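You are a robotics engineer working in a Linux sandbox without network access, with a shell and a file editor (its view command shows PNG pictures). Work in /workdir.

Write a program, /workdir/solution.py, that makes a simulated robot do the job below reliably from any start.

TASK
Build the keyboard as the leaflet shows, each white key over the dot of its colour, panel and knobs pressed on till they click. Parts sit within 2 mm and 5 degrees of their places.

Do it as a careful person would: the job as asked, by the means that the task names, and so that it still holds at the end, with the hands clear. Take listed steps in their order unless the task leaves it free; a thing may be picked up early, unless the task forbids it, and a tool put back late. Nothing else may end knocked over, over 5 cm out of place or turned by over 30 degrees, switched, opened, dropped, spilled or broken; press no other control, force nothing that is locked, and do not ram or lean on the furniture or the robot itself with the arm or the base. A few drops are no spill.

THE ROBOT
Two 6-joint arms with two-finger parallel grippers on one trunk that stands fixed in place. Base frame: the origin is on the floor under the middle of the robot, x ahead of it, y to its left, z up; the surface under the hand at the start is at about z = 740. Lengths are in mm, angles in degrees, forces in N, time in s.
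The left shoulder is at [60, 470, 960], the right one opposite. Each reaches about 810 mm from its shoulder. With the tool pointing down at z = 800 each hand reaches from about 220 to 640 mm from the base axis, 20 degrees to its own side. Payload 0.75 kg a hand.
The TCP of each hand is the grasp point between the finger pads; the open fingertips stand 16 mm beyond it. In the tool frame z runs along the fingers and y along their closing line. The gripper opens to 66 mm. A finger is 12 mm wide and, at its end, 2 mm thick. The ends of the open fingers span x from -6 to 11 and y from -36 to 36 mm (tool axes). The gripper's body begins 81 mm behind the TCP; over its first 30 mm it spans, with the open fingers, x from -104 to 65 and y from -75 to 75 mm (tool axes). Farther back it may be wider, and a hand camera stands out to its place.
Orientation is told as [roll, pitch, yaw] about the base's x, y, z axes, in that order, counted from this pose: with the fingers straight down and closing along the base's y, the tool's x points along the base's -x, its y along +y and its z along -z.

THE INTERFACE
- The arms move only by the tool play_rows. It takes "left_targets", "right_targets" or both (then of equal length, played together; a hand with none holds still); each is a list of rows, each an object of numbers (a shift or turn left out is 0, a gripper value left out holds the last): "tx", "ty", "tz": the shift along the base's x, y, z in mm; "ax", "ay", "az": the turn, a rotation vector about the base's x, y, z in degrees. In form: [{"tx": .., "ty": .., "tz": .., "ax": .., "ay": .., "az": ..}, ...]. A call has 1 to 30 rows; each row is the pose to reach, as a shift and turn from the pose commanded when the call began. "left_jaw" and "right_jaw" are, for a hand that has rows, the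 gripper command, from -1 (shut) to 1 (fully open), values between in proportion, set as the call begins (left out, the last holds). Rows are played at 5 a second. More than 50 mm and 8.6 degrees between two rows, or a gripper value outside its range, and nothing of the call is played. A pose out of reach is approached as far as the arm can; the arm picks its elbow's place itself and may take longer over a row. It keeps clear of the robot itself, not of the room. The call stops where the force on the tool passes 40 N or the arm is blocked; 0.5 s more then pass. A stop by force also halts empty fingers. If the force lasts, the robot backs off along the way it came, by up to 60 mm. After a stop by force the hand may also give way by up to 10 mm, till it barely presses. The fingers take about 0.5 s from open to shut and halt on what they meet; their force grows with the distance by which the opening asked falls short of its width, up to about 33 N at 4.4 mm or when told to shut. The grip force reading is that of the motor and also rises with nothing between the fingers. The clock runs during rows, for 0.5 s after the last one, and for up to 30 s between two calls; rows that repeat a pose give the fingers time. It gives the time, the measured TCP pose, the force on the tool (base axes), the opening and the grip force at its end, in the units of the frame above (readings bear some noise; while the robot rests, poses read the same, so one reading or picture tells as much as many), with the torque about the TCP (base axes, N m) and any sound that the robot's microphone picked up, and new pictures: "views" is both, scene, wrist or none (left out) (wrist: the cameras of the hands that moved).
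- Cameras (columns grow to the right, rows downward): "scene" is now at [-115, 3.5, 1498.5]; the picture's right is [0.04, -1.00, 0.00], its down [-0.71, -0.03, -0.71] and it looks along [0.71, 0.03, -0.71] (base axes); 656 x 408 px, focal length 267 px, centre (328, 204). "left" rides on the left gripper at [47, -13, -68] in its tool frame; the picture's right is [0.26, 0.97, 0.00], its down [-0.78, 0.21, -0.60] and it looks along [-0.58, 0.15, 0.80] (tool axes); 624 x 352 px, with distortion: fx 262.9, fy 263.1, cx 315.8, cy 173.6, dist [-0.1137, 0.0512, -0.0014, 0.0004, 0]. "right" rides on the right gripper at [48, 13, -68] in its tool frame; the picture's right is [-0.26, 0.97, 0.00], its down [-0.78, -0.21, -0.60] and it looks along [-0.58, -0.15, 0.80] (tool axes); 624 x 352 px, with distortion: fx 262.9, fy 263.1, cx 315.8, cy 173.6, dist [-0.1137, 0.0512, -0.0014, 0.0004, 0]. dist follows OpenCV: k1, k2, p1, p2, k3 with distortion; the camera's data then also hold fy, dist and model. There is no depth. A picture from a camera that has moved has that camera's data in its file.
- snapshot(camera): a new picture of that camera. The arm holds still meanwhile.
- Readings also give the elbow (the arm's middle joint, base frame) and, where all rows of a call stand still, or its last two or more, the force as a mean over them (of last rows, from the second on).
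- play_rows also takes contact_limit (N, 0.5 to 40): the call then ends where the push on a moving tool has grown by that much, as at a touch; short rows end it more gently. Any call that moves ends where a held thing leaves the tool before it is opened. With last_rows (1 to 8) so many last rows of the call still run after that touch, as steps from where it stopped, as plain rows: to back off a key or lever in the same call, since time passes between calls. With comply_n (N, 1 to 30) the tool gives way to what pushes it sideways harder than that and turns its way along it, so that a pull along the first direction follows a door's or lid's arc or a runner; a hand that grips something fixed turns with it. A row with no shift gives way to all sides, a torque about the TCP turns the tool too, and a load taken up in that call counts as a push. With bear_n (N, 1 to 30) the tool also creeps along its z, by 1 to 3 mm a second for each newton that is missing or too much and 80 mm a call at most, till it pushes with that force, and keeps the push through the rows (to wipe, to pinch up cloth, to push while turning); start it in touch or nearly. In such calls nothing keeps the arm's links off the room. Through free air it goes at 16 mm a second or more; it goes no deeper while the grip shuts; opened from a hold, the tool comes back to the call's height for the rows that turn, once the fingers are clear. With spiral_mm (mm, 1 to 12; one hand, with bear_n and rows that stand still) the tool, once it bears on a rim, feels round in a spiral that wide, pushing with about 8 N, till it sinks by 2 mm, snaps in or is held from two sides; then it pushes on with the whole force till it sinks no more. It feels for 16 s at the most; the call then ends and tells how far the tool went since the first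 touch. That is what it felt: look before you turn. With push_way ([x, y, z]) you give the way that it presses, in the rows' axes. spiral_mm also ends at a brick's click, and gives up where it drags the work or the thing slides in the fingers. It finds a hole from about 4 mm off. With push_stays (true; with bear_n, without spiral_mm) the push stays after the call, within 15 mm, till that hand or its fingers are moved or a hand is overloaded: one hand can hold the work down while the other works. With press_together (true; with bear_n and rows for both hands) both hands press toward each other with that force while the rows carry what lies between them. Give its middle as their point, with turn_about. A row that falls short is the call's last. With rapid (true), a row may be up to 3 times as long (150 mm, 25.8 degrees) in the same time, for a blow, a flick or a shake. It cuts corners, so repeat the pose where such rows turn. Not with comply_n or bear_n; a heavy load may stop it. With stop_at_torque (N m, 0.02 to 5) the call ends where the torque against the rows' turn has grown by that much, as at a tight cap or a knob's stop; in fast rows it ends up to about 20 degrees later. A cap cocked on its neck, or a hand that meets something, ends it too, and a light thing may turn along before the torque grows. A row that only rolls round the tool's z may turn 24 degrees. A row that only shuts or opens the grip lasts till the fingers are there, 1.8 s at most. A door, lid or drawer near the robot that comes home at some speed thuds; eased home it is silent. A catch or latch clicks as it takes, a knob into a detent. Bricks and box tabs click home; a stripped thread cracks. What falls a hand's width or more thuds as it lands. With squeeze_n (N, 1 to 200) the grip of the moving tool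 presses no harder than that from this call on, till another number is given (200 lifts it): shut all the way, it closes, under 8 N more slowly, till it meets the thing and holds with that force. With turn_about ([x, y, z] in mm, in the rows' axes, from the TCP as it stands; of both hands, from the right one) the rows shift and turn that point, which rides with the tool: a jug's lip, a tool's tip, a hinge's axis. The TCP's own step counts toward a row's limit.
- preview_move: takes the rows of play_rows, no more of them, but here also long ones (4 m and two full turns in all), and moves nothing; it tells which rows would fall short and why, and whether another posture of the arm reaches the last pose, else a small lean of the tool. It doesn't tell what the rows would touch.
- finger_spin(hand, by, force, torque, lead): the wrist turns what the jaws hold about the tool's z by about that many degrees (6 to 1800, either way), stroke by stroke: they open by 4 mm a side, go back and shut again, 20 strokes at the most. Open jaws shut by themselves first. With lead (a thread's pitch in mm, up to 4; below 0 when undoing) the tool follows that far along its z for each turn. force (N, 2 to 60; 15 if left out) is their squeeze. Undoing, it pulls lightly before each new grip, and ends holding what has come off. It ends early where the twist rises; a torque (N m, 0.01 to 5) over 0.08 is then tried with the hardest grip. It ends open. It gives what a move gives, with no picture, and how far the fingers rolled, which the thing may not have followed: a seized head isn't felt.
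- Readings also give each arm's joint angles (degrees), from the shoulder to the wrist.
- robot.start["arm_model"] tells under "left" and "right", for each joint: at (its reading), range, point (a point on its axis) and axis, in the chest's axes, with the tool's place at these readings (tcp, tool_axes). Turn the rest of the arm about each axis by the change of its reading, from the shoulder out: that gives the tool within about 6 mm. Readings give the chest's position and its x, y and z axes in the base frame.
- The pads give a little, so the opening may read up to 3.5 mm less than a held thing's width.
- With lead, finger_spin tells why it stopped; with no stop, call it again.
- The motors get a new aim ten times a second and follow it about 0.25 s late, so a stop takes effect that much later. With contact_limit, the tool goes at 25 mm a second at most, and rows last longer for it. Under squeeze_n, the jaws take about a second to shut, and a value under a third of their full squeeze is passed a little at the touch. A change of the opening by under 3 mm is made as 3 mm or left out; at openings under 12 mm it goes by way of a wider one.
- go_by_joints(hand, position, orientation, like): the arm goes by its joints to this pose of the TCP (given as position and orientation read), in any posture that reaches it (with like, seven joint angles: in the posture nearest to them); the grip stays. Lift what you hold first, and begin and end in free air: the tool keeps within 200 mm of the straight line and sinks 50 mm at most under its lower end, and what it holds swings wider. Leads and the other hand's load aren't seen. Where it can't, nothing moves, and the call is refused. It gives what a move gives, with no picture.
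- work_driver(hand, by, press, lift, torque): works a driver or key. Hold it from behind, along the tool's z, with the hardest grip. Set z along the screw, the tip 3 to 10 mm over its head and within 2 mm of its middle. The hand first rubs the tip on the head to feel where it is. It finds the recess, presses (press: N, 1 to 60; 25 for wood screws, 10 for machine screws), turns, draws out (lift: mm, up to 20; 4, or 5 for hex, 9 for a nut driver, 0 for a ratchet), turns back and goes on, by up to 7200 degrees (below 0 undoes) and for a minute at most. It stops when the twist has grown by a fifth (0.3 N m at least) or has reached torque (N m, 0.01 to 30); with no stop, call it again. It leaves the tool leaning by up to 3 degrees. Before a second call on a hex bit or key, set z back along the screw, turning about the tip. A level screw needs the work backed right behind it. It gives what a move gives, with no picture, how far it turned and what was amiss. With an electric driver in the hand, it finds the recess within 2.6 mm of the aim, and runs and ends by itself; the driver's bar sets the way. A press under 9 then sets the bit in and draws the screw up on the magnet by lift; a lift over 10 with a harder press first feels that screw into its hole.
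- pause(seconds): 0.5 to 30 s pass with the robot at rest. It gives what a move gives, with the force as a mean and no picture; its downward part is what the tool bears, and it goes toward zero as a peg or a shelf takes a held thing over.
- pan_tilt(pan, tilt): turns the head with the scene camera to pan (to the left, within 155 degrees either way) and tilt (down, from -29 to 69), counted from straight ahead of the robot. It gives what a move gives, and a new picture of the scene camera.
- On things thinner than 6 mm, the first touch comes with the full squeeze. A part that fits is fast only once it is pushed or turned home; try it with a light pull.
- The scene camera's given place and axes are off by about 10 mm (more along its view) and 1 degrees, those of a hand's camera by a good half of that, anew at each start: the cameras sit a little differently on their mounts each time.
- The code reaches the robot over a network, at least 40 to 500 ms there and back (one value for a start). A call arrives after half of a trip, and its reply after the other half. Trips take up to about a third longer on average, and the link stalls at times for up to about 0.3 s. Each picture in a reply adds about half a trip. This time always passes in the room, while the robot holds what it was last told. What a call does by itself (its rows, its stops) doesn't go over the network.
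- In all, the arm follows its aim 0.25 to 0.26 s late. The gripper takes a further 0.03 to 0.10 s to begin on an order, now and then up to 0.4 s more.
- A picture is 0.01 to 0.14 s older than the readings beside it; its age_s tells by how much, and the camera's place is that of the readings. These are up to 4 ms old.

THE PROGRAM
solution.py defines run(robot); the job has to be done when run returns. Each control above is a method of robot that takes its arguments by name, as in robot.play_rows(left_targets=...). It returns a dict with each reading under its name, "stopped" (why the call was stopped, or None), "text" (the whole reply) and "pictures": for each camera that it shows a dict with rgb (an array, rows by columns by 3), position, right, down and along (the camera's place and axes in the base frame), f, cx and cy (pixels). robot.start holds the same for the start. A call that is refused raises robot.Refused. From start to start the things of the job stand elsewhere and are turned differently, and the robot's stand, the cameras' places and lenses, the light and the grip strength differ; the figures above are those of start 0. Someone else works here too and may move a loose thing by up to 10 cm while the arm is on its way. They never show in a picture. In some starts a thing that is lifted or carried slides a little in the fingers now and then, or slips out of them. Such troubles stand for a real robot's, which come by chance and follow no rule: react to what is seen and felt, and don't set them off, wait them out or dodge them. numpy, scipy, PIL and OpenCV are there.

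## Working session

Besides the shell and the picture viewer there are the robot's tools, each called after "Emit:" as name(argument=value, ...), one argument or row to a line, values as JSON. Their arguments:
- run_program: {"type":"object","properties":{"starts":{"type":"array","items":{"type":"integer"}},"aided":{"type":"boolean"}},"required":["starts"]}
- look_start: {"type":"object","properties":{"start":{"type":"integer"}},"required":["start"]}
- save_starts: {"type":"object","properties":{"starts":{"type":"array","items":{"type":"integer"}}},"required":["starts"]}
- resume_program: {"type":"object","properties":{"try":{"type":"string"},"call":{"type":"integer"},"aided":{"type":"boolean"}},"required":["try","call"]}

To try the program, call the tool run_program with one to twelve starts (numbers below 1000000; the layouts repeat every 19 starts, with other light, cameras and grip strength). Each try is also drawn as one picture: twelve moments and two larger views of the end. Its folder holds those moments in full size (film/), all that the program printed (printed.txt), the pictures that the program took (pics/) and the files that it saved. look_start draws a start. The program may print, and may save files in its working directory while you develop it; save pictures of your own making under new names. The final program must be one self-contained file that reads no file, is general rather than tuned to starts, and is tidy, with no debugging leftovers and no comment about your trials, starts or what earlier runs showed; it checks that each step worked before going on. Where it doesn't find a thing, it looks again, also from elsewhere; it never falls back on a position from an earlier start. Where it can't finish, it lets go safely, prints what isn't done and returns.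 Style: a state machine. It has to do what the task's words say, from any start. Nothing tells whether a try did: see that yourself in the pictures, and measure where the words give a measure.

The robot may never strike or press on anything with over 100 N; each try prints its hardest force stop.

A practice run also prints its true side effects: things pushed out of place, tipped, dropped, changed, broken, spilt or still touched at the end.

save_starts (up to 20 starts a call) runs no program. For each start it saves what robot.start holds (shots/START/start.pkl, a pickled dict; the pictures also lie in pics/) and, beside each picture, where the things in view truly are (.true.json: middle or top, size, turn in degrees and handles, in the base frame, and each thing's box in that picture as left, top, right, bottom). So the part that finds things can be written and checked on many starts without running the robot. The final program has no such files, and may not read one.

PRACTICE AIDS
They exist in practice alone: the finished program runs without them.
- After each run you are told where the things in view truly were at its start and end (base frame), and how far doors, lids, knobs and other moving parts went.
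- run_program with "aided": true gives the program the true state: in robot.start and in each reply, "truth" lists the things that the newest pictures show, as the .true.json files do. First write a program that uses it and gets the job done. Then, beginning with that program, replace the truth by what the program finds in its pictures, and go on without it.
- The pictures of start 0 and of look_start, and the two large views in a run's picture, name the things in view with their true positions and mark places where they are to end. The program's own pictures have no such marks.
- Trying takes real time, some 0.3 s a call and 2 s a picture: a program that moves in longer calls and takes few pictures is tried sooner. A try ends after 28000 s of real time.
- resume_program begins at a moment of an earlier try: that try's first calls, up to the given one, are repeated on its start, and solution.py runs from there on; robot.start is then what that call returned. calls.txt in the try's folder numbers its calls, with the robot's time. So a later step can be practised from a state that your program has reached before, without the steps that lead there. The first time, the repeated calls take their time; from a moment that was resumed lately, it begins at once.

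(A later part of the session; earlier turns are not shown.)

```bash
cd /workdir && cat src/60_finding.py
```

```text
# ---------------------------------------------------------------- finding the loose parts

# How much of the red, green and blue light each key's dot takes away.
DOTS = [(0.28, 1.18, 1.29), (0.06, 0.49, 0.95), (0.03, 0.14, 0.85), (0.87, 0.49, 0.89),
        (1.07, 0.40, 0.42), (1.02, 0.79, 0.38), (0.63, 0.97, 0.43), (0.01, 0.26, 0.19)]
PALE = WHITE_KEYS + [STRIP, PANEL]
TIPPED = {BLACK_KEY: (90, -90), WHEEL: (68, -68), STRIP: (), PANEL: (),
          **{key: (25, -25, 90, -90, 180) for key in WHITE_KEYS}}
FLOORS = {STRIP: (8, 0), PANEL: (8, 0), WHEEL: (1.5,)}
SPIN_AXIS = {KNOB: 2, WHEEL: 1}
# The share of its edges that a part usually shows; black on black, many don't.
CLARITY = {BLACK_KEY: 0.85, WHEEL: 0.72}
CLOSE = 240.0
KNOB_AXES = [SAME, turn('y', 180)] + [turn('z', yaw) @ turn('y', tilt) for tilt in (30, 60, 90, 120) for yaw in range(0, 360, 30)]


class Thing:
    """A part that was seen. `sure` is false for a white key whose dot has not been read; a `fallen` one lies in or against the case."""

    def __init__(self, shape, pose, quality, sure=True, distance=0.0, square=True, fallen=False):
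        self.shape, self.pose, self.quality, self.sure = shape, squared(shape, pose) if square else pose, quality, sure
        self.fallen = fallen
        self.distance, self.rank = distance, quality + 0.2 * sure - distance / 1000

    @property
    def middle(self):
        return apply(self.pose, self.shape.middle)

    @property
    def bottom(self):
        return apply(self.pose, self.shape.corners)[:, 2].min()

    @property
    def on_stand(self):
        return self.shape in (STRIP, PANEL, WHEEL) and self.pose[2, 2] > 0.98 and self.bottom > MAT_Z + (-3 if self.shape is WHEEL else 4)

    def overlaps(self, other):
        core = self.shape.middle + np.linspace(-0.4, 0.4, 21)[:, None] * (self.shape.high - self.shape.low) * longest(self.shape)
        level = shift(z=other.middle[2] - self.middle[2]) @ self.pose
        return (other.shape.depth(apply(inv(other.pose) @ level, core)) > -2).mean() > 0.25


def longest(shape):
    return np.eye(3)[np.argmax(shape.high - shape.low)]


def squared(shape, pose):
    """Of the poses in which a symmetric part looks the same, the plainest."""
    if shape in (STRIP, WHEEL) and pose[1, 1] < 0:
        pose = pose @ turn('z', 180)
    if shape is WHEEL:
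        return pose @ turn('y', np.degrees(np.arctan2(pose[2, 0], pose[2, 2])))
    if shape is KNOB:
        way = pose[0, :2] if abs(pose[2, 2]) > 0.8 else (pose[2, 1], -pose[2, 0])
        return pose @ turn('z', heading(way))
    return pose


def resting(shape, axes, x, y, floor):
    """The pose with these axes whose middle is over a point and whose lowest corner is on a floor."""
    middle = apply(axes, shape.middle)
    return shift(x - middle[0], y - middle[1], floor - apply(axes, shape.corners)[:, 2].min()) @ axes


def freedom(shape, pose, across, height, tilt, yaw):
    """A spread that is given for level and upright ways, in the shape's own frame."""
    upright = pose[2, :3] ** 2
    spread = np.r_[across ** (1 - upright) * height ** upright, tilt ** (1 - upright) * yaw ** upright]
    if shape in SPIN_AXIS:
        spread[3 + SPIN_AXIS[shape]] = 0.001
    if shape is STRIP:
        spread[4] = 0.1
    return spread


def mark_mismatch(view, shape, pose):
    """How unlike its own a white key's dot or a knob's end looks (under 1: like it), or None if that isn't in sight."""
    def colour(x, radius, z):
        pixels = view.project(apply(pose, np.c_[circle(x, 0, radius, 16), np.full(16, z)]))
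        free = view.is_free(pixels)
        return np.maximum(np.median(view.colours(pixels[None, free])[0], 0), 1) if free.mean() > 0.7 else None

    ray = apply(inv(pose), view.pose[:3, 3]) - shape.middle
    facing = ray[2] / norm(ray)
    if shape in WHITE_KEYS and facing > 0.35:
        white, dot = colour(1.0, 5.8, 15.7), colour(-18.1, 5.8, 15.7)
        if white is not None and dot is not None:
            taken, own = np.log(white / dot) + 1e-6, DOTS[WHITE_KEYS.index(shape)]
            return max(angle_between(taken, own) / 14, abs(np.log(norm(taken) / norm(own))) / 1.25)
    end = colour(0, 4.5, 16.0 * (facing > 0)) if shape is KNOB and abs(facing) > 0.3 else None
    if end is None:
        return None
    body = view.paint(np.zeros_like(view.free), shape, pose)
    around = cv2.dilate(body, np.ones((15, 15))) > body
    middling = max(0.42 * np.median(view.rgb[around, 1]), 1.7 * np.percentile(view.rgb[body > 0, 1], 20))
    return (middling / end[1]) ** np.sign(facing)


def capped(views, pose):
    """Whether the views bear out which end of a knob is its cap."""
    mismatches = [mismatch for mismatch in (mark_mismatch(view, KNOB, pose) for view in views) if mismatch is not None]
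    return np.prod(mismatches) < 1


class Search:
    """Finds parts in one view: light and dark patches are matched with outlines, then fitted edge by edge."""

    def __init__(self, view, bench):
        self.view, self.bench, self.known, self.hints = view, bench, bench.fixtures(), []
        self.scale = view.f / norm(view.ground(view.centre - (0, 50), MAT_Z) - view.pose[:3, 3])
        ground = view.ground(np.indices(view.free.shape)[::-1].transpose(1, 2, 0), MAT_Z + 3)
        inland = bench.inland(ground)
        self.rim = inland < 0
        self.open = view.free * (inland > -18) * (norm(ground - view.pose[:3, 3]) < 1.8 * (view.pose[2, 3] - MAT_Z))
        for shape, pose in self.known:
            self.cover(shape, pose)
        red, green, blue = cv2.split(cv2.GaussianBlur(view.rgb, (0, 0), 0.7).clip(8, 255))
        usual = np.median(green[self.open > 0]) if self.open.any() else 128
        around = cv2.medianBlur(np.uint8(np.where(self.open > 0, green, usual)), min(int(70 * self.scale), 120) * 2 + 1)
        contrast = np.log(green / around)
        warmth, greenness = np.log((red + 10) / (blue + 10)), np.log((green + 10) / np.sqrt((red + 10) * (blue + 10)))
        mat = (self.open > 0) & (np.abs(warmth) < 0.2) & (np.abs(contrast) < 0.1)
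        warmth -= np.median(warmth[mat]) if mat.sum() > 2000 else 0
        grey = np.minimum((0.32 - np.abs(warmth - 0.03)) / 0.06, (0.11 - np.abs(greenness - 0.02)) / 0.03)
        self.light = np.minimum((contrast - 0.15) / 0.08, grey).clip(-1, 1).astype(np.float32)
        brown = np.minimum((0.5 - np.abs(warmth - 0.2)) / 0.1, (0.16 - np.abs(greenness - 0.04)) / 0.04)
        self.dark = np.min([(-0.42 - contrast) / 0.3, brown, inland - 8], 0).clip(-1, 1).astype(np.float32)

    def cover(self, shape, pose):
        self.open[cv2.dilate(self.view.paint(np.zeros_like(self.open), shape, pose), np.ones((5, 5))) > 0] = 0

    def shows(self, place):
        return self.view.is_free(self.view.project(place + np.c_[circle(0, 0, 15, 8), np.zeros(8)])).all()

    def patches(self, evidence):
        """Each patch that nothing known explains, the largest first: its place, its area and whether it runs off the table."""
        solid = cv2.morphologyEx(np.uint8(evidence > 0) * self.open, cv2.MORPH_OPEN, np.ones((int(2.5 * self.scale) + 2,) * 2))
        count, labels, stats, centres = cv2.connectedComponentsWithStats(solid)
        for k in sorted(range(1, count), key=lambda k: -stats[k, 4]):
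            place = self.view.ground(centres[k], MAT_Z + 10)
            away = place - self.view.pose[:3, 3]
            area = stats[k, 4] * (away @ self.view.pose[:3, 2]) ** 3 / self.view.f ** 2 / -away[2]
            if area * (evidence[labels == k] > 0.7).mean() > 70:
                yield place, area, k in labels[self.rim]

    def lying(self, shape, axes, place, lift=0):
        pose = resting(shape, axes, *place[:2], 0)
        return shift(z=self.bench.floor(apply(pose, shape.corners)).mean() + lift) @ pose

    def outlines(self, shape, poses, reach):
        evidence = (self.light if shape in PALE else self.dark) * self.open
        return match(self.view, evidence, [(shape, 1)], poses, int(reach * self.scale) + 1, top_only=shape in PALE)

    def fill(self, shape, pose):
        """The part of the outline that is in sight, and the part of that which has the shape's tone."""
        stamp = self.view.paint(np.zeros_like(self.open), shape, pose, top_only=shape in PALE) * self.open > 0
        pixels = self.view.project(apply(pose, shape.samples[:, :3]))
        seen = self.view.is_free(pixels).mean() * stamp.any()
        if shape is KNOB:
            evidence = np.maximum(self.light, self.dark) if (self.dark[stamp] > 0).sum() > 0.06 * stamp.sum() else self.dark
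        else:
            evidence = self.light if shape in PALE else self.dark
        return seen, (evidence[stamp] > -0.5).sum() / (stamp.sum() + 1)

    def fit(self, shape, pose, tries=3):
        """The thing that a guess leads to. One view tells height and tilt only for pale parts, or from close by."""
        distance = norm(apply(pose, shape.middle) - self.view.pose[:3, 3])
        spread = freedom(shape, pose, 8, *((6, 5) if shape in PALE else (1.5, 2) if distance < CLOSE else (0.1, 0.3)), 5)
        near = [item for item in self.known if norm(apply(item[1], item[0].middle) - pose[:3, 3]) < 60 + norm(item[0].high - item[0].low)]
        fit = best_fit([(self.view, shape, near)], pose, spread, np.minimum(spread, (3, 1, 1, 2, 1, 1)), tries, (6, 4, 2.5, 2))
        seen, fill = self.fill(shape, fit.pose)
        quality = min((fit.share + fit.ends) / 2 / CLARITY.get(shape, 1), 1) * min(1, seen + 0.1) * min(1, fill / (0.7 if shape in PALE else 0.55))
        mismatch, sure = mark_mismatch(self.view, shape, fit.pose), True
        if shape in WHITE_KEYS:
            sure = mismatch is not None and mismatch < 1
            quality *= 1 - 0.05 * mismatch if sure else 0.5 if fit.pose[2, 2] > 0.6 else 0.9
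        if shape is KNOB:
            quality *= (0.85 if mismatch is None else 0.6 if mismatch > 1 else 1) * (1 - self.spill(shape, fit.pose))
        corners, ray = apply(fit.pose, shape.corners), self.view.pose[:3, 3] - fit.pose[:3, 3]
        sunk = (self.bench.floor(corners).min() - corners[:, 2]).max()
        quality *= -50 < sunk < 12 and self.bench.inland(apply(fit.pose, shape.middle)) > -5
        return Thing(shape, shift(*ray / ray[2] * max(sunk, 0)) @ fit.pose, quality, sure, distance)

    def spill(self, shape, pose):
        """The part of an outline's surroundings that is as black as the shape itself."""
        stamp = self.view.paint(np.zeros_like(self.open), shape, pose)
        inner, outer = (cv2.dilate(stamp, np.ones((2 * int(gap * self.scale) + 3,) * 2)) for gap in (2, 7))
        return (self.dark * self.open > 0.9)[outer > inner].sum() / ((outer > inner).sum() + 1) * 2

    def explain(self, shapes, model, place, reach, turns, lift=0):
        """Finds where a model's outline fits near a place, then tries the shapes there, first level, then tipped."""
        poses = [self.lying(model, turn('z', yaw), place, lift) for yaw in turns]
        score, pose = max(self.outlines(model, poses, reach), key=lambda result: result[0], default=(0, None))
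        seen, fill = self.fill(model, pose) if score > 0 else (0, 0)
        if seen < 0.6 or fill < (0.5 if model in PALE else 0.4):
            return []
        middle, yaws = apply(pose, model.middle), heading(pose[:3, 0]) + np.linspace(-0.6, 0.6, 5) * turns.step
        things = []
        for rolls in ((0,), TIPPED[model]):
            guesses = []
            for shape, roll, back in itertools.product(shapes, rolls, (0, 180)):
                poses = [self.lying(shape, turn('z', yaw + back) @ turn('x', roll), middle, lift) for yaw in yaws[::1 + (len(rolls) > 2)]]
                for score, pose in self.outlines(shape, poses, 12)[:1]:
                    mismatch = mark_mismatch(self.view, shape, pose)
                    guesses.append((score * (1 if mismatch is None else 2 if mismatch < 1.5 else 0.8), shape, pose))
            guesses.sort(key=lambda guess: -guess[0])
            things += [self.fit(shape, pose) for _, shape, pose in guesses[:2 * len(rolls)]]
            if any(thing.quality > 0.7 for thing in things):
                break
        return things

    def light_things(self, place, area, shapes):
        things, whites = [], [shape for shape in shapes if shape in WHITE_KEYS]
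        if KNOB in shapes and area < 300:
            things.append(self.fit(KNOB, self.lying(KNOB, SAME, place)))
        if PANEL in shapes and area > 4000:
            things += self.explain([PANEL], PANEL, place, 50, range(0, 180, 5), 8)
        if whites and 500 < area and not any(thing.quality > 0.7 for thing in things):
            things += self.explain(whites, WHITE_KEYS[1], place, 40, range(0, 360, 7))
        if STRIP in shapes and 500 < area and not any(thing.quality > 0.7 for thing in things):
            things += self.explain([STRIP], STRIP, place, 60, range(0, 180, 4), 8)
        return things

    def dark_things(self, place, area, shapes):
        things = []
        if BLACK_KEY in shapes and area > 150:
            things += self.explain([BLACK_KEY], BLACK_KEY, place, 35, range(0, 360, 10))
        if WHEEL in shapes and 300 < area < 3000 and not any(thing.quality > 0.8 for thing in things):
            things += self.explain([WHEEL], WHEEL, place, 15, range(0, 180, 10), 5)
        if KNOB in shapes and area < 700 and not any(thing.quality > 0.7 for thing in things):
            for roll, yaws in ((0, [0]), (180, [0]), (90, range(0, 360, 20))):
                poses = [self.lying(KNOB, turn('z', yaw) @ turn('x', roll), place) for yaw in yaws]
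                things += [self.fit(KNOB, pose, 2) for score, pose in self.outlines(KNOB, poses, 10)[:8] if score > 0]
        return things

    def find(self, shapes):
        """The things of these shapes. Patches left unexplained become hints."""
        found = []
        for evidence, explain in ((self.light, self.light_things), (self.dark, self.dark_things)):
            tried = []
            while len(tried) < 16:
                patch = next((patch for patch in self.patches(evidence) if all(norm(patch[0] - old) > 3 for old in tried)), None)
                if patch is None:
                    break
                place, area, runs_off = patch
                tried.append(place)
                best = max([] if runs_off and area > 4000 else explain(place, area, shapes), key=lambda thing: thing.quality, default=None)
                if best is not None and best.quality > 0.5:
                    found.append(best)
                    self.known.append((best.shape, best.pose))
                    self.cover(best.shape, best.pose)
                elif not runs_off:
                    self.hints.append((place, area))
        return found


class Bench:
    """What is known of the table: the case, the parts fitted to it, the loose parts and unexplained patches."""

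    def __init__(self, case):
        self.case = self.mat = case
        self.fitted, self.things, self.hints, self.stands, self.failed, self.bad_spots = [], [], [], [], [], []
        self.missing = [STRIP, *WHITE_KEYS, *[BLACK_KEY] * 5, WHEEL, PANEL, *[KNOB] * 3]

    def inland(self, points):
        """How far points lie within the part of the table that is searched."""
        return TABLE.depth(apply(inv(self.mat), points))

    def floor(self, points):
        """The height of the mat or the table under points."""
        on_mat = MAT.depth(apply(inv(self.mat), points) * (1, 1, 0) + (0, 0, MAT_LEVEL - 1)) > 0
        return self.mat[2, 3] + np.where(on_mat, MAT_LEVEL, TABLE_LEVEL)

    def by_case(self, point):
        return CASE_BASE.depth(apply(inv(self.case), point) * (1, 1, 0) - (0, 0, 5)) > -50

    def behind_case(self, point):
        x, y, _ = apply(inv(self.case), point)
        return CASE.high[0] < x < CASE.high[0] + 80 and CASE.low[1] - 20 < y < CASE.high[1] + 20

    def fixtures(self):
        return [(CASE_HULL, self.case)] + [(shape, self.case) for shape in self.fitted]

    def observe(self, view):
        """Brings the list of loose things up to date with a view."""
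        search = Search(view, self)
        pool, settled = [], []
        for thing in self.things:
            seen, fill = (0, 0) if thing.fallen else search.fill(thing.shape, thing.pose)
            again = [search.fit(thing.shape, thing.pose)] if seen > 0.6 else []
            gone = seen > 0.6 and again[0].distance < max(1.1 * thing.distance, 350) and max(
                [fill] + [search.fill(thing.shape, pose)[1] for _, pose in search.outlines(thing.shape, [thing.pose], 6)]) < 0.4
            if seen > 0.8 and again[0].distance < max(0.9 * thing.distance, CLOSE):
                thing.rank -= 0.2
            pool += [other for other in again if other.quality > 0.5] + [thing] * int(thing.rank > 0 and not gone)
            settled += [other for other in again if other.quality > 0.8 and other.sure]
        for thing in settled:
            search.cover(thing.shape, thing.pose)
        fresh = search.find(list(dict.fromkeys(self.missing)))
        self.things = []
        for thing in sorted(pool + fresh, key=lambda thing: -thing.rank):
            twins = sum(other.shape is thing.shape and other.sure for other in self.things)
            if twins < self.missing.count(thing.shape) + (not thing.sure) and not any(
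                    thing.overlaps(other) or other.overlaps(thing) for other in self.things):
                self.things.append(thing)
        self.hints = [hint for hint in self.hints if norm(hint[0] - view.pose[:3, 3]) > 350 or not search.shows(hint[0])]
        self.hints = [hint for hint in self.hints if all(norm(hint[0] - new[0]) > 25 for new in search.hints)] + search.hints

    def odd_places(self):
        """Where the patches lie that belong to no known thing, the largest first."""
        return [place for place, _ in sorted(self.hints, key=lambda hint: -hint[1])
                if all(thing.shape.depth(apply(inv(thing.pose), place)) < -15 for thing in self.things)]

    def doubts(self):
        """The places that call for a closer look."""
        vague = [thing for thing in self.things if thing.distance > CLOSE and (thing.quality < 0.7 or thing.pose[2, 2] < 0.9 or not thing.sure)]
        return [thing.middle for thing in vague] + self.odd_places()[:6 * (len(self.things) - len(vague) < len(self.missing))]

    def measure(self, thing, side, above):
        """Fixes a thing's pose from two views. Tells whether it was found in both."""
        shape, others = thing.shape, self.surroundings(self.case) + [
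            (other.shape, other.pose) for other in self.things if other is not thing and norm(other.middle - thing.middle) < 130]
        sights, middle = [(side, shape, others), (above, shape, others)], shift(*thing.middle)
        guesses = [thing.pose] + [middle @ turn('z', 180) @ inv(middle) @ thing.pose] * (shape in (BLACK_KEY, PANEL))
        more = [guess @ shift(*slide * longest(shape)) for guess in guesses for slide in (-24, -12, 12, 24) if shape not in SPIN_AXIS]
        if shape is KNOB:
            more = [middle @ axes @ shift(*-shape.middle) for axes in KNOB_AXES]
        fits = []
        for batch in (guesses, more):
            for guess in batch:
                spread = freedom(shape, guess, 6, 6, *((12, 12) if shape is KNOB else (5, 5)))
                fits.append(best_fit(sights, guess, spread, spread * 0.35, 2 if len(batch) > 8 else 6, (8, 5, 4, 3)))
            both = max(fits, key=lambda fit: fit.merit * (1 if shape is not KNOB or capped((side, above), fit.pose) else 0.6))
            if both.ends > 0.4 and (shape is not KNOB or both.pose[2, 2] > 0.98 and both.share > 0.65):
                break
        pose, exact = self.settled(shape, both.pose, 3.5 if shape in PALE else 10 if shape is KNOB else 6)
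        spread = freedom(shape, pose, 3, *((0.1, 0.2) if exact else (0.7, 1)), 2)
        fits = [best_fit([sight], pose, spread, spread * 0.4, 4) for sight in sights]
        if min(fit.share for fit in fits) < (0.5 if shape is KNOB else 0.35):
            return False
        thing.pose = squared(shape, fits[1].pose)
        return norm(fits[0].pose[:3, 3] - fits[1].pose[:3, 3]) < 4 and (shape is not KNOB or capped((side, above), pose))

    def settled(self, shape, pose, tilt):
        """A pose that is within a tilt of lying flat on the mat, the table or a stand, made exactly so; and whether it was."""
        local = inv(self.case) @ pose
        if shape is KNOB:
            local = squared(shape, local)
        up = np.round(local[2, :3]) * (np.abs(local[2, :3]).max() > np.cos(np.radians(tilt)))
        if up.any():
            axes = frame((0, 0, 0), Rotation.align_vectors([(0, 0, 1)], [local[:3, :3] @ up])[0].as_matrix() @ local[:3, :3])
            middle = apply(local, shape.middle)
            for floor in MAT_LEVEL + np.array(FLOORS.get(shape, (0, TABLE_LEVEL - MAT_LEVEL))):
                flat = resting(shape, axes, *middle[:2], floor)
                if abs(apply(flat, shape.middle)[2] - middle[2]) < 3.5:
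                    return self.case @ flat, True
        return pose, False

    def surroundings(self, case):
        return [(shape, case) for shape in (CASE, *self.fitted)]

    def fit_case(self, view, guess, others):
        """The case's pose in a close view, from its own edges and those of the parts on it; or None."""
        items = self.surroundings(guess)
        sights = [(view, shape, [item for item in items if item[0] is not shape] + others) for shape, _ in items]
        fit = best_fit(sights, guess, (3, 3, 3, 1, 1, 1), (1.5, 1.5, 1, 0.2, 0.2, 0.2), 3)
        if fit.share < 0.58:
            wide = best_fit(sights, guess, (8, 8, 3, 1, 1, 3), (4, 4, 1, 0.2, 0.2, 1.5), 10, (8, 5, 3, 2, 2))
            fit = wide if wide.merit > 1.2 * fit.merit else fit
        return fit.pose if fit.share > 0.35 and fit.count > 40 else None

    def seated(self, views, shape, slot):
        """Whether the views show a part in its slot. A black one shows so faintly that it gets the benefit of the doubt."""
        place, pale = self.case @ slot, shape in PALE
        sights = [(view, shape, self.surroundings(self.case)) for view in (views if pale else views[-1:])]
        tight = best_fit(sights, place, freedom(shape, slot, 0.5, 0.4, 0.3, 0.4), 0.3, 3, (3, 2, 2))
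        free = best_fit(sights, shift(z=4) @ place, freedom(shape, slot, 0.5, 4, 2, 0.4), freedom(shape, slot, 0.3, 3, 1.5, 0.3), 10, (3, 2, 2))
        best = free if free.merit > (1 if pale else 1.25) * tight.merit else tight
        aside, rise = seating(shape, inv(place) @ best.pose)
        return tight.share > (0.6 if pale else 0.28) and rise < 2 and aside < (1.8 if pale else 3)

    def move_case(self, seen):
        motion = untwist(inv(self.case) @ seen)
        self.case = self.case @ shift(*motion[:2]) @ turn('z', motion[5])

    def take(self, thing):
        self.things.remove(thing)
        if thing.on_stand:
            self.stands.append((STANDS[thing.shape], thing.pose))

    def install(self, shape, slot):
        self.missing.remove(shape)
        self.fitted.append(shape.moved(slot))
```

```bash
cd /workdir && ls runs/030_start184; cat exp/pre.py; cat exp/dev.py | head -120
```

```text
calls.txt
film
film.png
log.pkl
out.txt
pics
printed.txt
solution.py
import pickle, builtins
np.set_printoptions(linewidth=200,suppress=True,precision=2)
def print(*a):
    with open('out.txt','a') as f: builtins.print(*a,file=f)

# ======== development wrapper
import io, time, traceback, types, base64, zlib
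NAMES=['red','orange','yellow','green','teal','blue','purple','pink']
KNOWN={'strip':STRIP,'black':BLACK_KEY,'wheel':WHEEL,'panel':PANEL,'knob':KNOB,**dict(zip(NAMES,WHITE_KEYS))}
def nm(shape): return next((k for k,v in KNOWN.items() if v is shape),'?')
REG={**KNOWN,**{'stand'+nm(k):v for k,v in STANDS.items()},**{'step%d'%i:s for i,s in enumerate(STEPS)}}
RID={id(v):k for k,v in REG.items()}
CLS={c.__name__:c for c in list(globals().values()) if isinstance(c,type) and c.__module__==Builder.__module__}
class Pk(pickle.Pickler):
    def persistent_id(self,o):
        if id(o) in RID: return ('reg',RID[id(o)])
        if isinstance(o,Spy): return ('robot',)
        if isinstance(o,types.GeneratorType): return ('none',)
        if isinstance(o,type) and CLS.get(o.__name__) is o: return ('cls',o.__name__)
        if isinstance(o,dict) and 'pictures' in o and 'text' in o: return ('reply',)
        if isinstance(o,Shape) and getattr(o,'_src',None): return ('moved',o._src[0],o._src[1].tolist())
        if isinstance(o,View): return ('none',)
class Up(pickle.Unpickler):
    def persistent_load(self,p):
        if p[0]=='reg': return REG[p[1]]
        if p[0]=='robot': return self.robot
        if p[0]=='cls': return CLS[p[1]]
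        if p[0]=='reply': return self.robot.start
        if p[0]=='moved': return REG[p[1]].moved(np.array(p[2]))
def dumps(o):
    f=io.BytesIO(); Pk(f).dump(o); return f.getvalue()
def loads(b,robot):
    u=Up(io.BytesIO(b)); u.robot=robot; return u.load()
_moved=Shape.moved
def moved(self,pose):
    o=_moved(self,pose); o._src=(RID[id(self)],pose.copy()) if id(self) in RID else None; return o
Shape.moved=moved
def slim(rep):
    s=dict(rep); s['pictures']={c:{k:v for k,v in p.items() if k!='rgb'} for c,p in rep.get('pictures',{}).items()}; return s
class Spy:
    def __init__(self,robot):
        self._r=robot; self.start=robot.start; self.Refused=robot.Refused; self.calls=[('start',{},slim(robot.start))]; self.t=robot.start['t']
    @property
    def n(self): return len(self.calls)-1
    def __getattr__(self,name):
        f=getattr(self._r,name)
        def g(**kw):
            try: rep=f(**kw)
            except self.Refused as e:
                self.calls.append((name,kw,str(e))); raise
            self.calls.append((name,kw,slim(rep))); self.t=rep.get('t',self.t)
            odd=[l for l in rep['text'].split('\n') if any(w in l.lower() for w in ('sound','click','thud','heard','stopped','short','slid','left the'))]
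            if odd: print('   !!',self.n,' | '.join(odd)[:300])
            return rep
        return g
SPY=[None]; VIEWS=[]; STATES=[]
def hook(cls,name,after,before=None):
    f=getattr(cls,name)
    def g(self,*a,**k):
        pre=before(self,*a,**k) if before else None
        r=f(self,*a,**k); after(self,r,pre,*a,**k); return r
    g.__name__=name; setattr(cls,name,g)
def fm(x,p=1): return np.array2string(np.asarray(x,float),precision=p,floatmode='fixed',separator=' ').replace('\n','')
FITS=[]
_best_fit=best_fit
def best_fit(*a,**k):
    f=_best_fit(*a,**k); FITS.append(f); del FITS[:-12]; return f
Fit.__init__.__globals__['best_fit']=best_fit
def held_fit(s,tool):
    return min(FITS[-5:],key=lambda f: np.abs(f.pose-tool@s.held@s.site).sum())
def _v(self,r,pre):
    r.n=SPY[0].n; r.side=self.side; VIEWS.append((r.n,self.side,r.pose,self.tool,self.width))
hook(Arm,'view',_v)
hook(Load,'measure',lambda s,r,pre,view,tool,*a,**k: print('    held',view.n,'share %.2f'%held_fit(s,tool).share,'change',fm(untwist(inv(pre@s.site)@s.held@s.site))),lambda s,*a,**k: s.held.copy())
hook(Bench,'fit_case',lambda s,r,pre,view,guess,*a,**k: print('    case',view.n,'%.2f'%next((f for f in FITS if f.pose is r),FITS[-1]).share,None if r is None else fm(untwist(inv(guess)@r),2)))
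hook(Bench,'measure',lambda s,r,pre,thing,side,above: print('    measure',side.n,above.n,r,fm([f.share for f in FITS[-2:]],2),nm(thing.shape),fm(untwist(inv(pre)@thing.pose)),'at',fm(untwist(inv(s.case)@thing.pose))),lambda s,thing,*a: thing.pose.copy())
def listing(b): return ' '.join('%s%s(%.0f,%.0f q%.2f)'%(nm(t.shape),'' if t.sure else '?',*apply(inv(b.case),t.middle)[:2],t.quality) for t in b.things)
hook(Bench,'observe',lambda s,r,pre,view,*a,**k: print('    observe',view.n,view.side,'gone:',[nm(t.shape) for t in pre if not any(o.shape is t.shape and norm(o.middle-t.middle)<8 for o in s.things)],'new:',[(nm(t.shape)+'?'*(not t.sure),round(float(t.quality),2)) for t in s.things if not any(o.shape is t.shape and norm(o.middle-t.middle)<8 for o in pre)]),lambda s,*a,**k:list(s.things))
hook(Bench,'seated',lambda s,r,pre,views,*a,**k: print('    seated',views[-1].n,r,'%.2f n%.0f x%.2f'%(FITS[-2].share,FITS[-2].count,FITS[-1].merit/(FITS[-2].merit+1e-6))))
hook(Calibration,'add',lambda s,r,pre,arm,view,fit: print('    cal',view.n,arm.side,'%.2f'%fit.share))
hook(Arm,'press',lambda s,r,pre,tool,force,**k: print('    press',SPY[0].n,force,'F',s.reply[s.side+'_contact_force'],'moved',fm(apply(s.tool,TIP)-apply(tool,TIP),2),'dq',fm(s.joints-s.solve(tool),2),'cmd',fm(s.inverse(s.aim)-s.joints-s.sag(s.joints)-s.trim,2)))
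hook(Arm,'grip',lambda s,r,pre,width,*a,**k: print('    grip',SPY[0].n,'%.1f'%width,'->',s.width,s.reply[s.side+'_finger_force']))
hook(Arm,'sink',lambda s,r,pre,tool,drop=0.0,down=DOWNWARD,*a,**k: print('    sink',SPY[0].n,'drop %.1f lag %.1f'%(drop,r),'miss',fm(apply(s.tool,TIP)-apply(tool,TIP)-np.multiply(down,drop),2),fm(untwist(inv(tool)@s.tool)[3:]),'q',fm(s.joints,0),'F',s.reply[s.side+'_contact_force']))
hook(Rummage,'find',lambda s,r,pre,*a: print('    rummage',[v.n for v in s.views],'share %.2f'%r.share,fm(untwist(inv(s.bench.case)@r.pose),0)))
_seating=seating
def seating(shape,pose):
    r=_seating(shape,pose); print('    seating aside %.2f rise %.2f'%r,fm(untwist(pose),2)); return r
def watch(name):
    f=getattr(Builder,name)
    def g(self):
        STATES.append((name,SPY[0].n,dumps(self)))
        print('%s call %d t=%.0f cpu=%.0f'%(name.upper(),SPY[0].n,SPY[0].t,time.process_time()),self.arm.side,self.steps[0].name if self.steps else '')
        r=f(self)
        if name in ('survey',): print('   ',listing(self.bench))
        if name in ('choose','inspect') and r.__name__ in ('inspect','pick'):
            g_=self.grip; print('    ->',self.arm.side,nm(self.thing.shape),fm(untwist(inv(self.bench.case)@self.thing.pose),0),'cost %.1f fit %.1f'%(g_['cost'],g_['fitting']),'site',fm(g_['site'][:3,3]),'lean %.0f'%np.degrees(np.arccos(-(self.thing.pose@g_['pose'])[2,2])),'open %.0f'%g_['opening'])
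        if name in ('next_step',): save()
        return r
    g.__name__=name; setattr(Builder,name,g)
for _n in 'calibrate survey next_step choose find rummage inspect pick draw_case locate_case relocate carry stage hand_over lost approach peck release press check done mend review back_off give_up finish'.split():
    if hasattr(Builder,_n): watch(_n)
def save():
    if type(SPY[0]._r).__name__!='Fake': pickle.dump(dict(calls=SPY[0].calls,views=VIEWS,states=STATES),open('log.pkl','wb'))
def start_key(robot): return round(robot.start['right_position'][0]+robot.start['left_position'][1])
def run(robot):
    spy=SPY[0]=Spy(robot)
    try:
        b=setup(spy) if 'setup' in globals() else None
        (b or Builder(spy)).run()
    except Exception:
        print(traceback.format_exc()); builtins.print('CRASH',traceback.format_exc()[-600:])
    finally:
        print('END call %d t=%.0f cpu=%.0f'%(spy.n,spy.t,time.process_time())); save()
```

```bash
cd /workdir && wc runs/030_start18*/printed.txt; head -c 3000 runs/030_start184/printed.txt
```

```text
0 0 0 runs/030_start181/printed.txt
0 0 0 runs/030_start182/printed.txt
0 0 0 runs/030_start183/printed.txt
0 0 0 runs/030_start184/printed.txt
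0 0 0 runs/030_start185/printed.txt
0 0 0 runs/030_start186/printed.txt
0 0 0 runs/030_start187/printed.txt
0 0 0 runs/030_start188/printed.txt
0 0 0 runs/030_start189/printed.txt
0 0 0 total
```

```bash
cd /workdir && for s in 181 182 183 184 185 186 187 188 189; do echo $s $(grep -c "is in its place" runs/030_start$s/out.txt); done; cat runs/030_start184/out.txt | cut -c1-220
```

```text
181 19
182 19
183 19
184 0
185 19
186 19
187 19
188 19
189 19
CALIBRATE call 0 t=0 cpu=1 right contact strip
    grip 5 42.0 -> 42.0 0.1
    grip 6 22.0 -> 22.1 0.0
    cal 7 left 0.81
    cal 8 left 0.85
    cal 9 left 0.70
    cal 10 left 0.79
    cal 12 left 0.81
    grip 15 42.0 -> 42.0 0.1
    grip 16 22.0 -> 22.1 0.0
    cal 17 right 0.84
    cal 18 right 0.90
    cal 19 right 0.84
    cal 20 right 0.85
    cal 21 right 0.84
    cal 23 right 0.88
SURVEY call 23 t=93 cpu=10 right contact strip
    observe 24 right gone: [] new: []
    observe 25 right gone: [] new: []
    observe 26 right gone: [] new: [('wheel', 0.84)]
    observe 27 right gone: [] new: [('knob', 0.87), ('knob', 0.81)]
    observe 28 right gone: [] new: []
    observe 29 right gone: [] new: []
    observe 30 right gone: [] new: []
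    observe 31 right gone: [] new: [('knob', 0.59)]
    observe 32 right gone: ['knob'] new: [('black', 1.0), ('black', 1.0), ('black', 0.91), ('black', 0.65)]
    observe 34 left gone: [] new: [('panel', 0.99), ('red', 0.94), ('purple', 0.83)]
    observe 35 left gone: [] new: [('black', 0.82), ('teal?', 0.84)]
    observe 36 left gone: [] new: []
    observe 37 left gone: [] new: [('yellow', 0.86)]
    observe 38 left gone: [] new: [('orange', 0.86)]
    observe 39 left gone: [] new: []
    observe 40 left gone: [] new: []
    observe 41 left gone: [] new: []
    observe 42 left gone: [] new: []
    observe 44 right gone: [] new: [('strip', 0.65)]
    observe 45 right gone: ['orange'] new: []
    black(96,232 q1.00) black(96,275 q1.00) panel(186,274 q0.93) purple(-35,247 q0.96) red(-35,304 q0.86) knob(-10,-145 q0.87) wheel(105,-299 q0.81) black(-101,165 q0.91) knob(144,-338 q0.90) black(-11,488 q0.82) black(6
NEXT_STEP call 45 t=192 cpu=45 right contact strip
CHOOSE call 45 t=192 cpu=45 right contact strip
    -> right strip [ 191. -227.    4.   -3.   -0.    0.] cost 0.6 fit 0.2 site [0.0 0.0 3.2] lean 9 open 27
INSPECT call 45 t=192 cpu=45 right contact strip
    observe 47 right gone: ['strip'] new: []
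CHOOSE call 47 t=200 cpu=45 right contact strip
FIND call 47 t=200 cpu=45 right contact strip
    observe 48 right gone: [] new: []
    observe 49 right gone: [] new: []
    observe 51 left gone: [] new: []
    observe 53 right gone: [] new: []
    observe 54 right gone: [] new: []
    observe 55 right gone: ['yellow'] new: []
    observe 56 right gone: [] new: []
    observe 57 right gone: [] new: []
    observe 58 right gone: [] new: []
    observe 59 right gone: [] new: []
    observe 60 right gone: [] new: []
    observe 61 right gone: [] new: []
    observe 62 right gone: [] new: []
    observe 63 right gone: ['panel', 'purple', 'red'] new: []
    observe 65 left gone: [] new: [('panel', 0.89)]
    observe 66 left gone: [] new: []
    observe 67 left gone: [] new: [('red', 0.68), ('purple', 0.68)]
    observe 68 left gone: [] new: [('yellow', 0.82)]
    observe 69 left gone: [] new: []
RUMMAGE call 69 t=303 cpu=75 left contact strip
    case 71 0.90 [ 0.70 -0.27 -0.36 -0.06 -0.27  0.10]
    case 72 0.87 [-0.32  0.26  0.25  0.03  0.17 -0.12]
    case 73 0.83 [-0.65  0.29  0.16  0.02  0.09  0.00]
    case 74 0.86 [ 0.25 -0.28  0.12 -0.05 -0.04 -0.07]
    rummage [71, 72, 73, 74] share 0.80 [107.  -3.   1. 179.  -1.  -5.]
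    seating aside 154.23 rise -4.00 [ 33.60  -3.42   0.67 178.99  -0.54  -5.02]
CHOOSE call 74 t=322 cpu=83 right contact strip
FIND call 74 t=322 cpu=83 right contact strip
    observe 75 right gone: [] new: []
CHOOSE call 75 t=332 cpu=84 right contact strip
FIND call 75 t=332 cpu=84 right contact strip
    observe 77 left gone: [] new: []
CHOOSE call 77 t=342 cpu=85 left contact strip
FIND call 77 t=342 cpu=86 left contact strip
    observe 78 left gone: [] new: []
CHOOSE call 78 t=348 cpu=91 left contact strip
FIND call 78 t=348 cpu=91 left contact strip
    observe 80 right gone: [] new: []
CHOOSE call 80 t=361 cpu=91 right contact strip
FIND call 80 t=361 cpu=92 right contact strip
    observe 81 right gone: [] new: []
CHOOSE call 81 t=364 cpu=92 right contact strip
FIND call 81 t=364 cpu=93 right contact strip
    observe 82 right gone: [] new: []
CHOOSE call 82 t=368 cpu=93 right contact strip
FIND call 82 t=368 cpu=93 right contact strip
    observe 84 left gone: [] new: []
CHOOSE call 84 t=378 cpu=95 left contact strip
FIND call 84 t=378 cpu=96 left contact strip
    observe 85 left gone: [] new: []
CHOOSE call 85 t=383 cpu=98 left contact strip
FIND call 85 t=383 cpu=98 left contact strip
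    observe 86 left gone: [] new: []
CHOOSE call 86 t=390 cpu=100 left contact strip
FIND call 86 t=390 cpu=101 left contact strip
    observe 88 right gone: [] new: []
CHOOSE call 88 t=402 cpu=101 right contact strip
FIND call 88 t=402 cpu=101 right contact strip
    observe 89 right gone: [] new: []
CHOOSE call 89 t=406 cpu=102 right contact strip
FIND call 89 t=406 cpu=102 right contact strip
    observe 90 right gone: [] new: []
CHOOSE call 90 t=411 cpu=103 right contact strip
FIND call 90 t=411 cpu=103 right contact strip
    observe 91 right gone: [] new: []
CHOOSE call 91 t=415 cpu=104 right contact strip
FIND call 91 t=415 cpu=104 right contact strip
    observe 92 right gone: [] new: []
CHOOSE call 92 t=419 cpu=104 right contact strip
FIND call 92 t=419 cpu=105 right contact strip
    observe 93 right gone: [] new: []
CHOOSE call 93 t=422 cpu=105 right contact strip
FIND call 93 t=422 cpu=106 right contact strip
    observe 94 right gone: [] new: []
CHOOSE call 94 t=427 cpu=106 right contact strip
FIND call 94 t=427 cpu=106 right contact strip
    observe 95 right gone: ['panel', 'purple', 'red'] new: []
CHOOSE call 95 t=430 cpu=107 right contact strip
FIND call 95 t=430 cpu=107 right contact strip
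    observe 97 left gone: [] new: [('red', 0.95), ('panel', 0.96), ('purple', 0.86)]
CHOOSE call 97 t=443 cpu=110 left contact strip
FIND call 97 t=443 cpu=111 left contact strip
    observe 98 left gone: [] new: []
CHOOSE call 98 t=448 cpu=114 left contact strip
FIND call 98 t=448 cpu=114 left contact strip
    observe 99 left gone: [] new: []
CHOOSE call 99 t=454 cpu=118 left contact strip
FIND call 99 t=454 cpu=118 left contact strip
    observe 100 left gone: [] new: []
CHOOSE call 100 t=461 cpu=121 left contact strip
GIVE_UP call 100 t=461 cpu=121 left contact strip
not done: contact strip, red key, orange key, yellow key, green key, teal key, blue key, purple key, pink key, black key 1, black key 2, black key 3, black key 4, black key 5, wheel, panel, knob 1, knob 2, knob 3
FINISH call 100 t=461 cpu=121 left contact strip
END call 101 t=467 cpu=121
```

View /workdir/runs/030_start184/film.png

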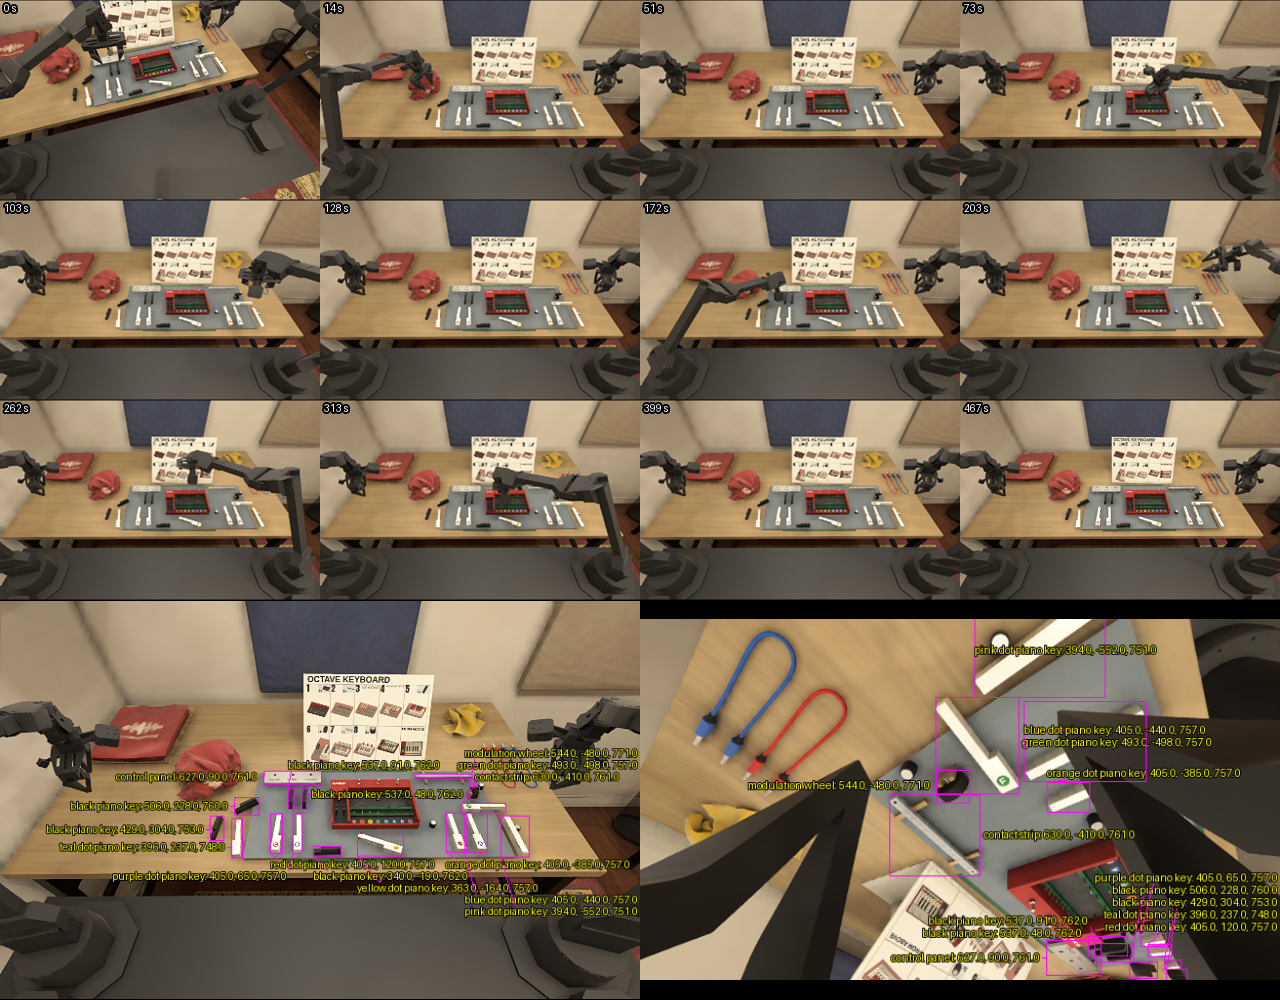

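```bash
cd /workdir/tools && cat pics.py | head -50; ls ../runs/030_start184/pics | head -20; python3 pics.py 030_start184 25,27,29,47,34,65 1 2
```

```text
from replay import *
# pics.py run n1,n2 [scale] [cols] [flags t=things f=fingers n=no case] [crop l,t,r,b]
a=sys.argv; R=Run(a[1]); fl=a[5] if len(a)>5 else ''
montage([R.pic(int(n),float(a[3]) if len(a)>3 else 1.0,'n' not in fl,'t' in fl,.55 if 'g' in fl else .8,eval(a[6]) if len(a)>6 else None,'f' in fl) for n in a[2].split(',')],int(a[4]) if len(a)>4 else 3)
000_left.json
000_left.png
000_right.json
000_right.png
000_scene.json
000_scene.png
004_scene.json
004_scene.png
005_left.json
005_left.png
007_left.json
007_left.png
008_left.json
008_left.png
009_left.json
009_left.png
011_left.json
011_left.png
012_left.json
012_left.png
```

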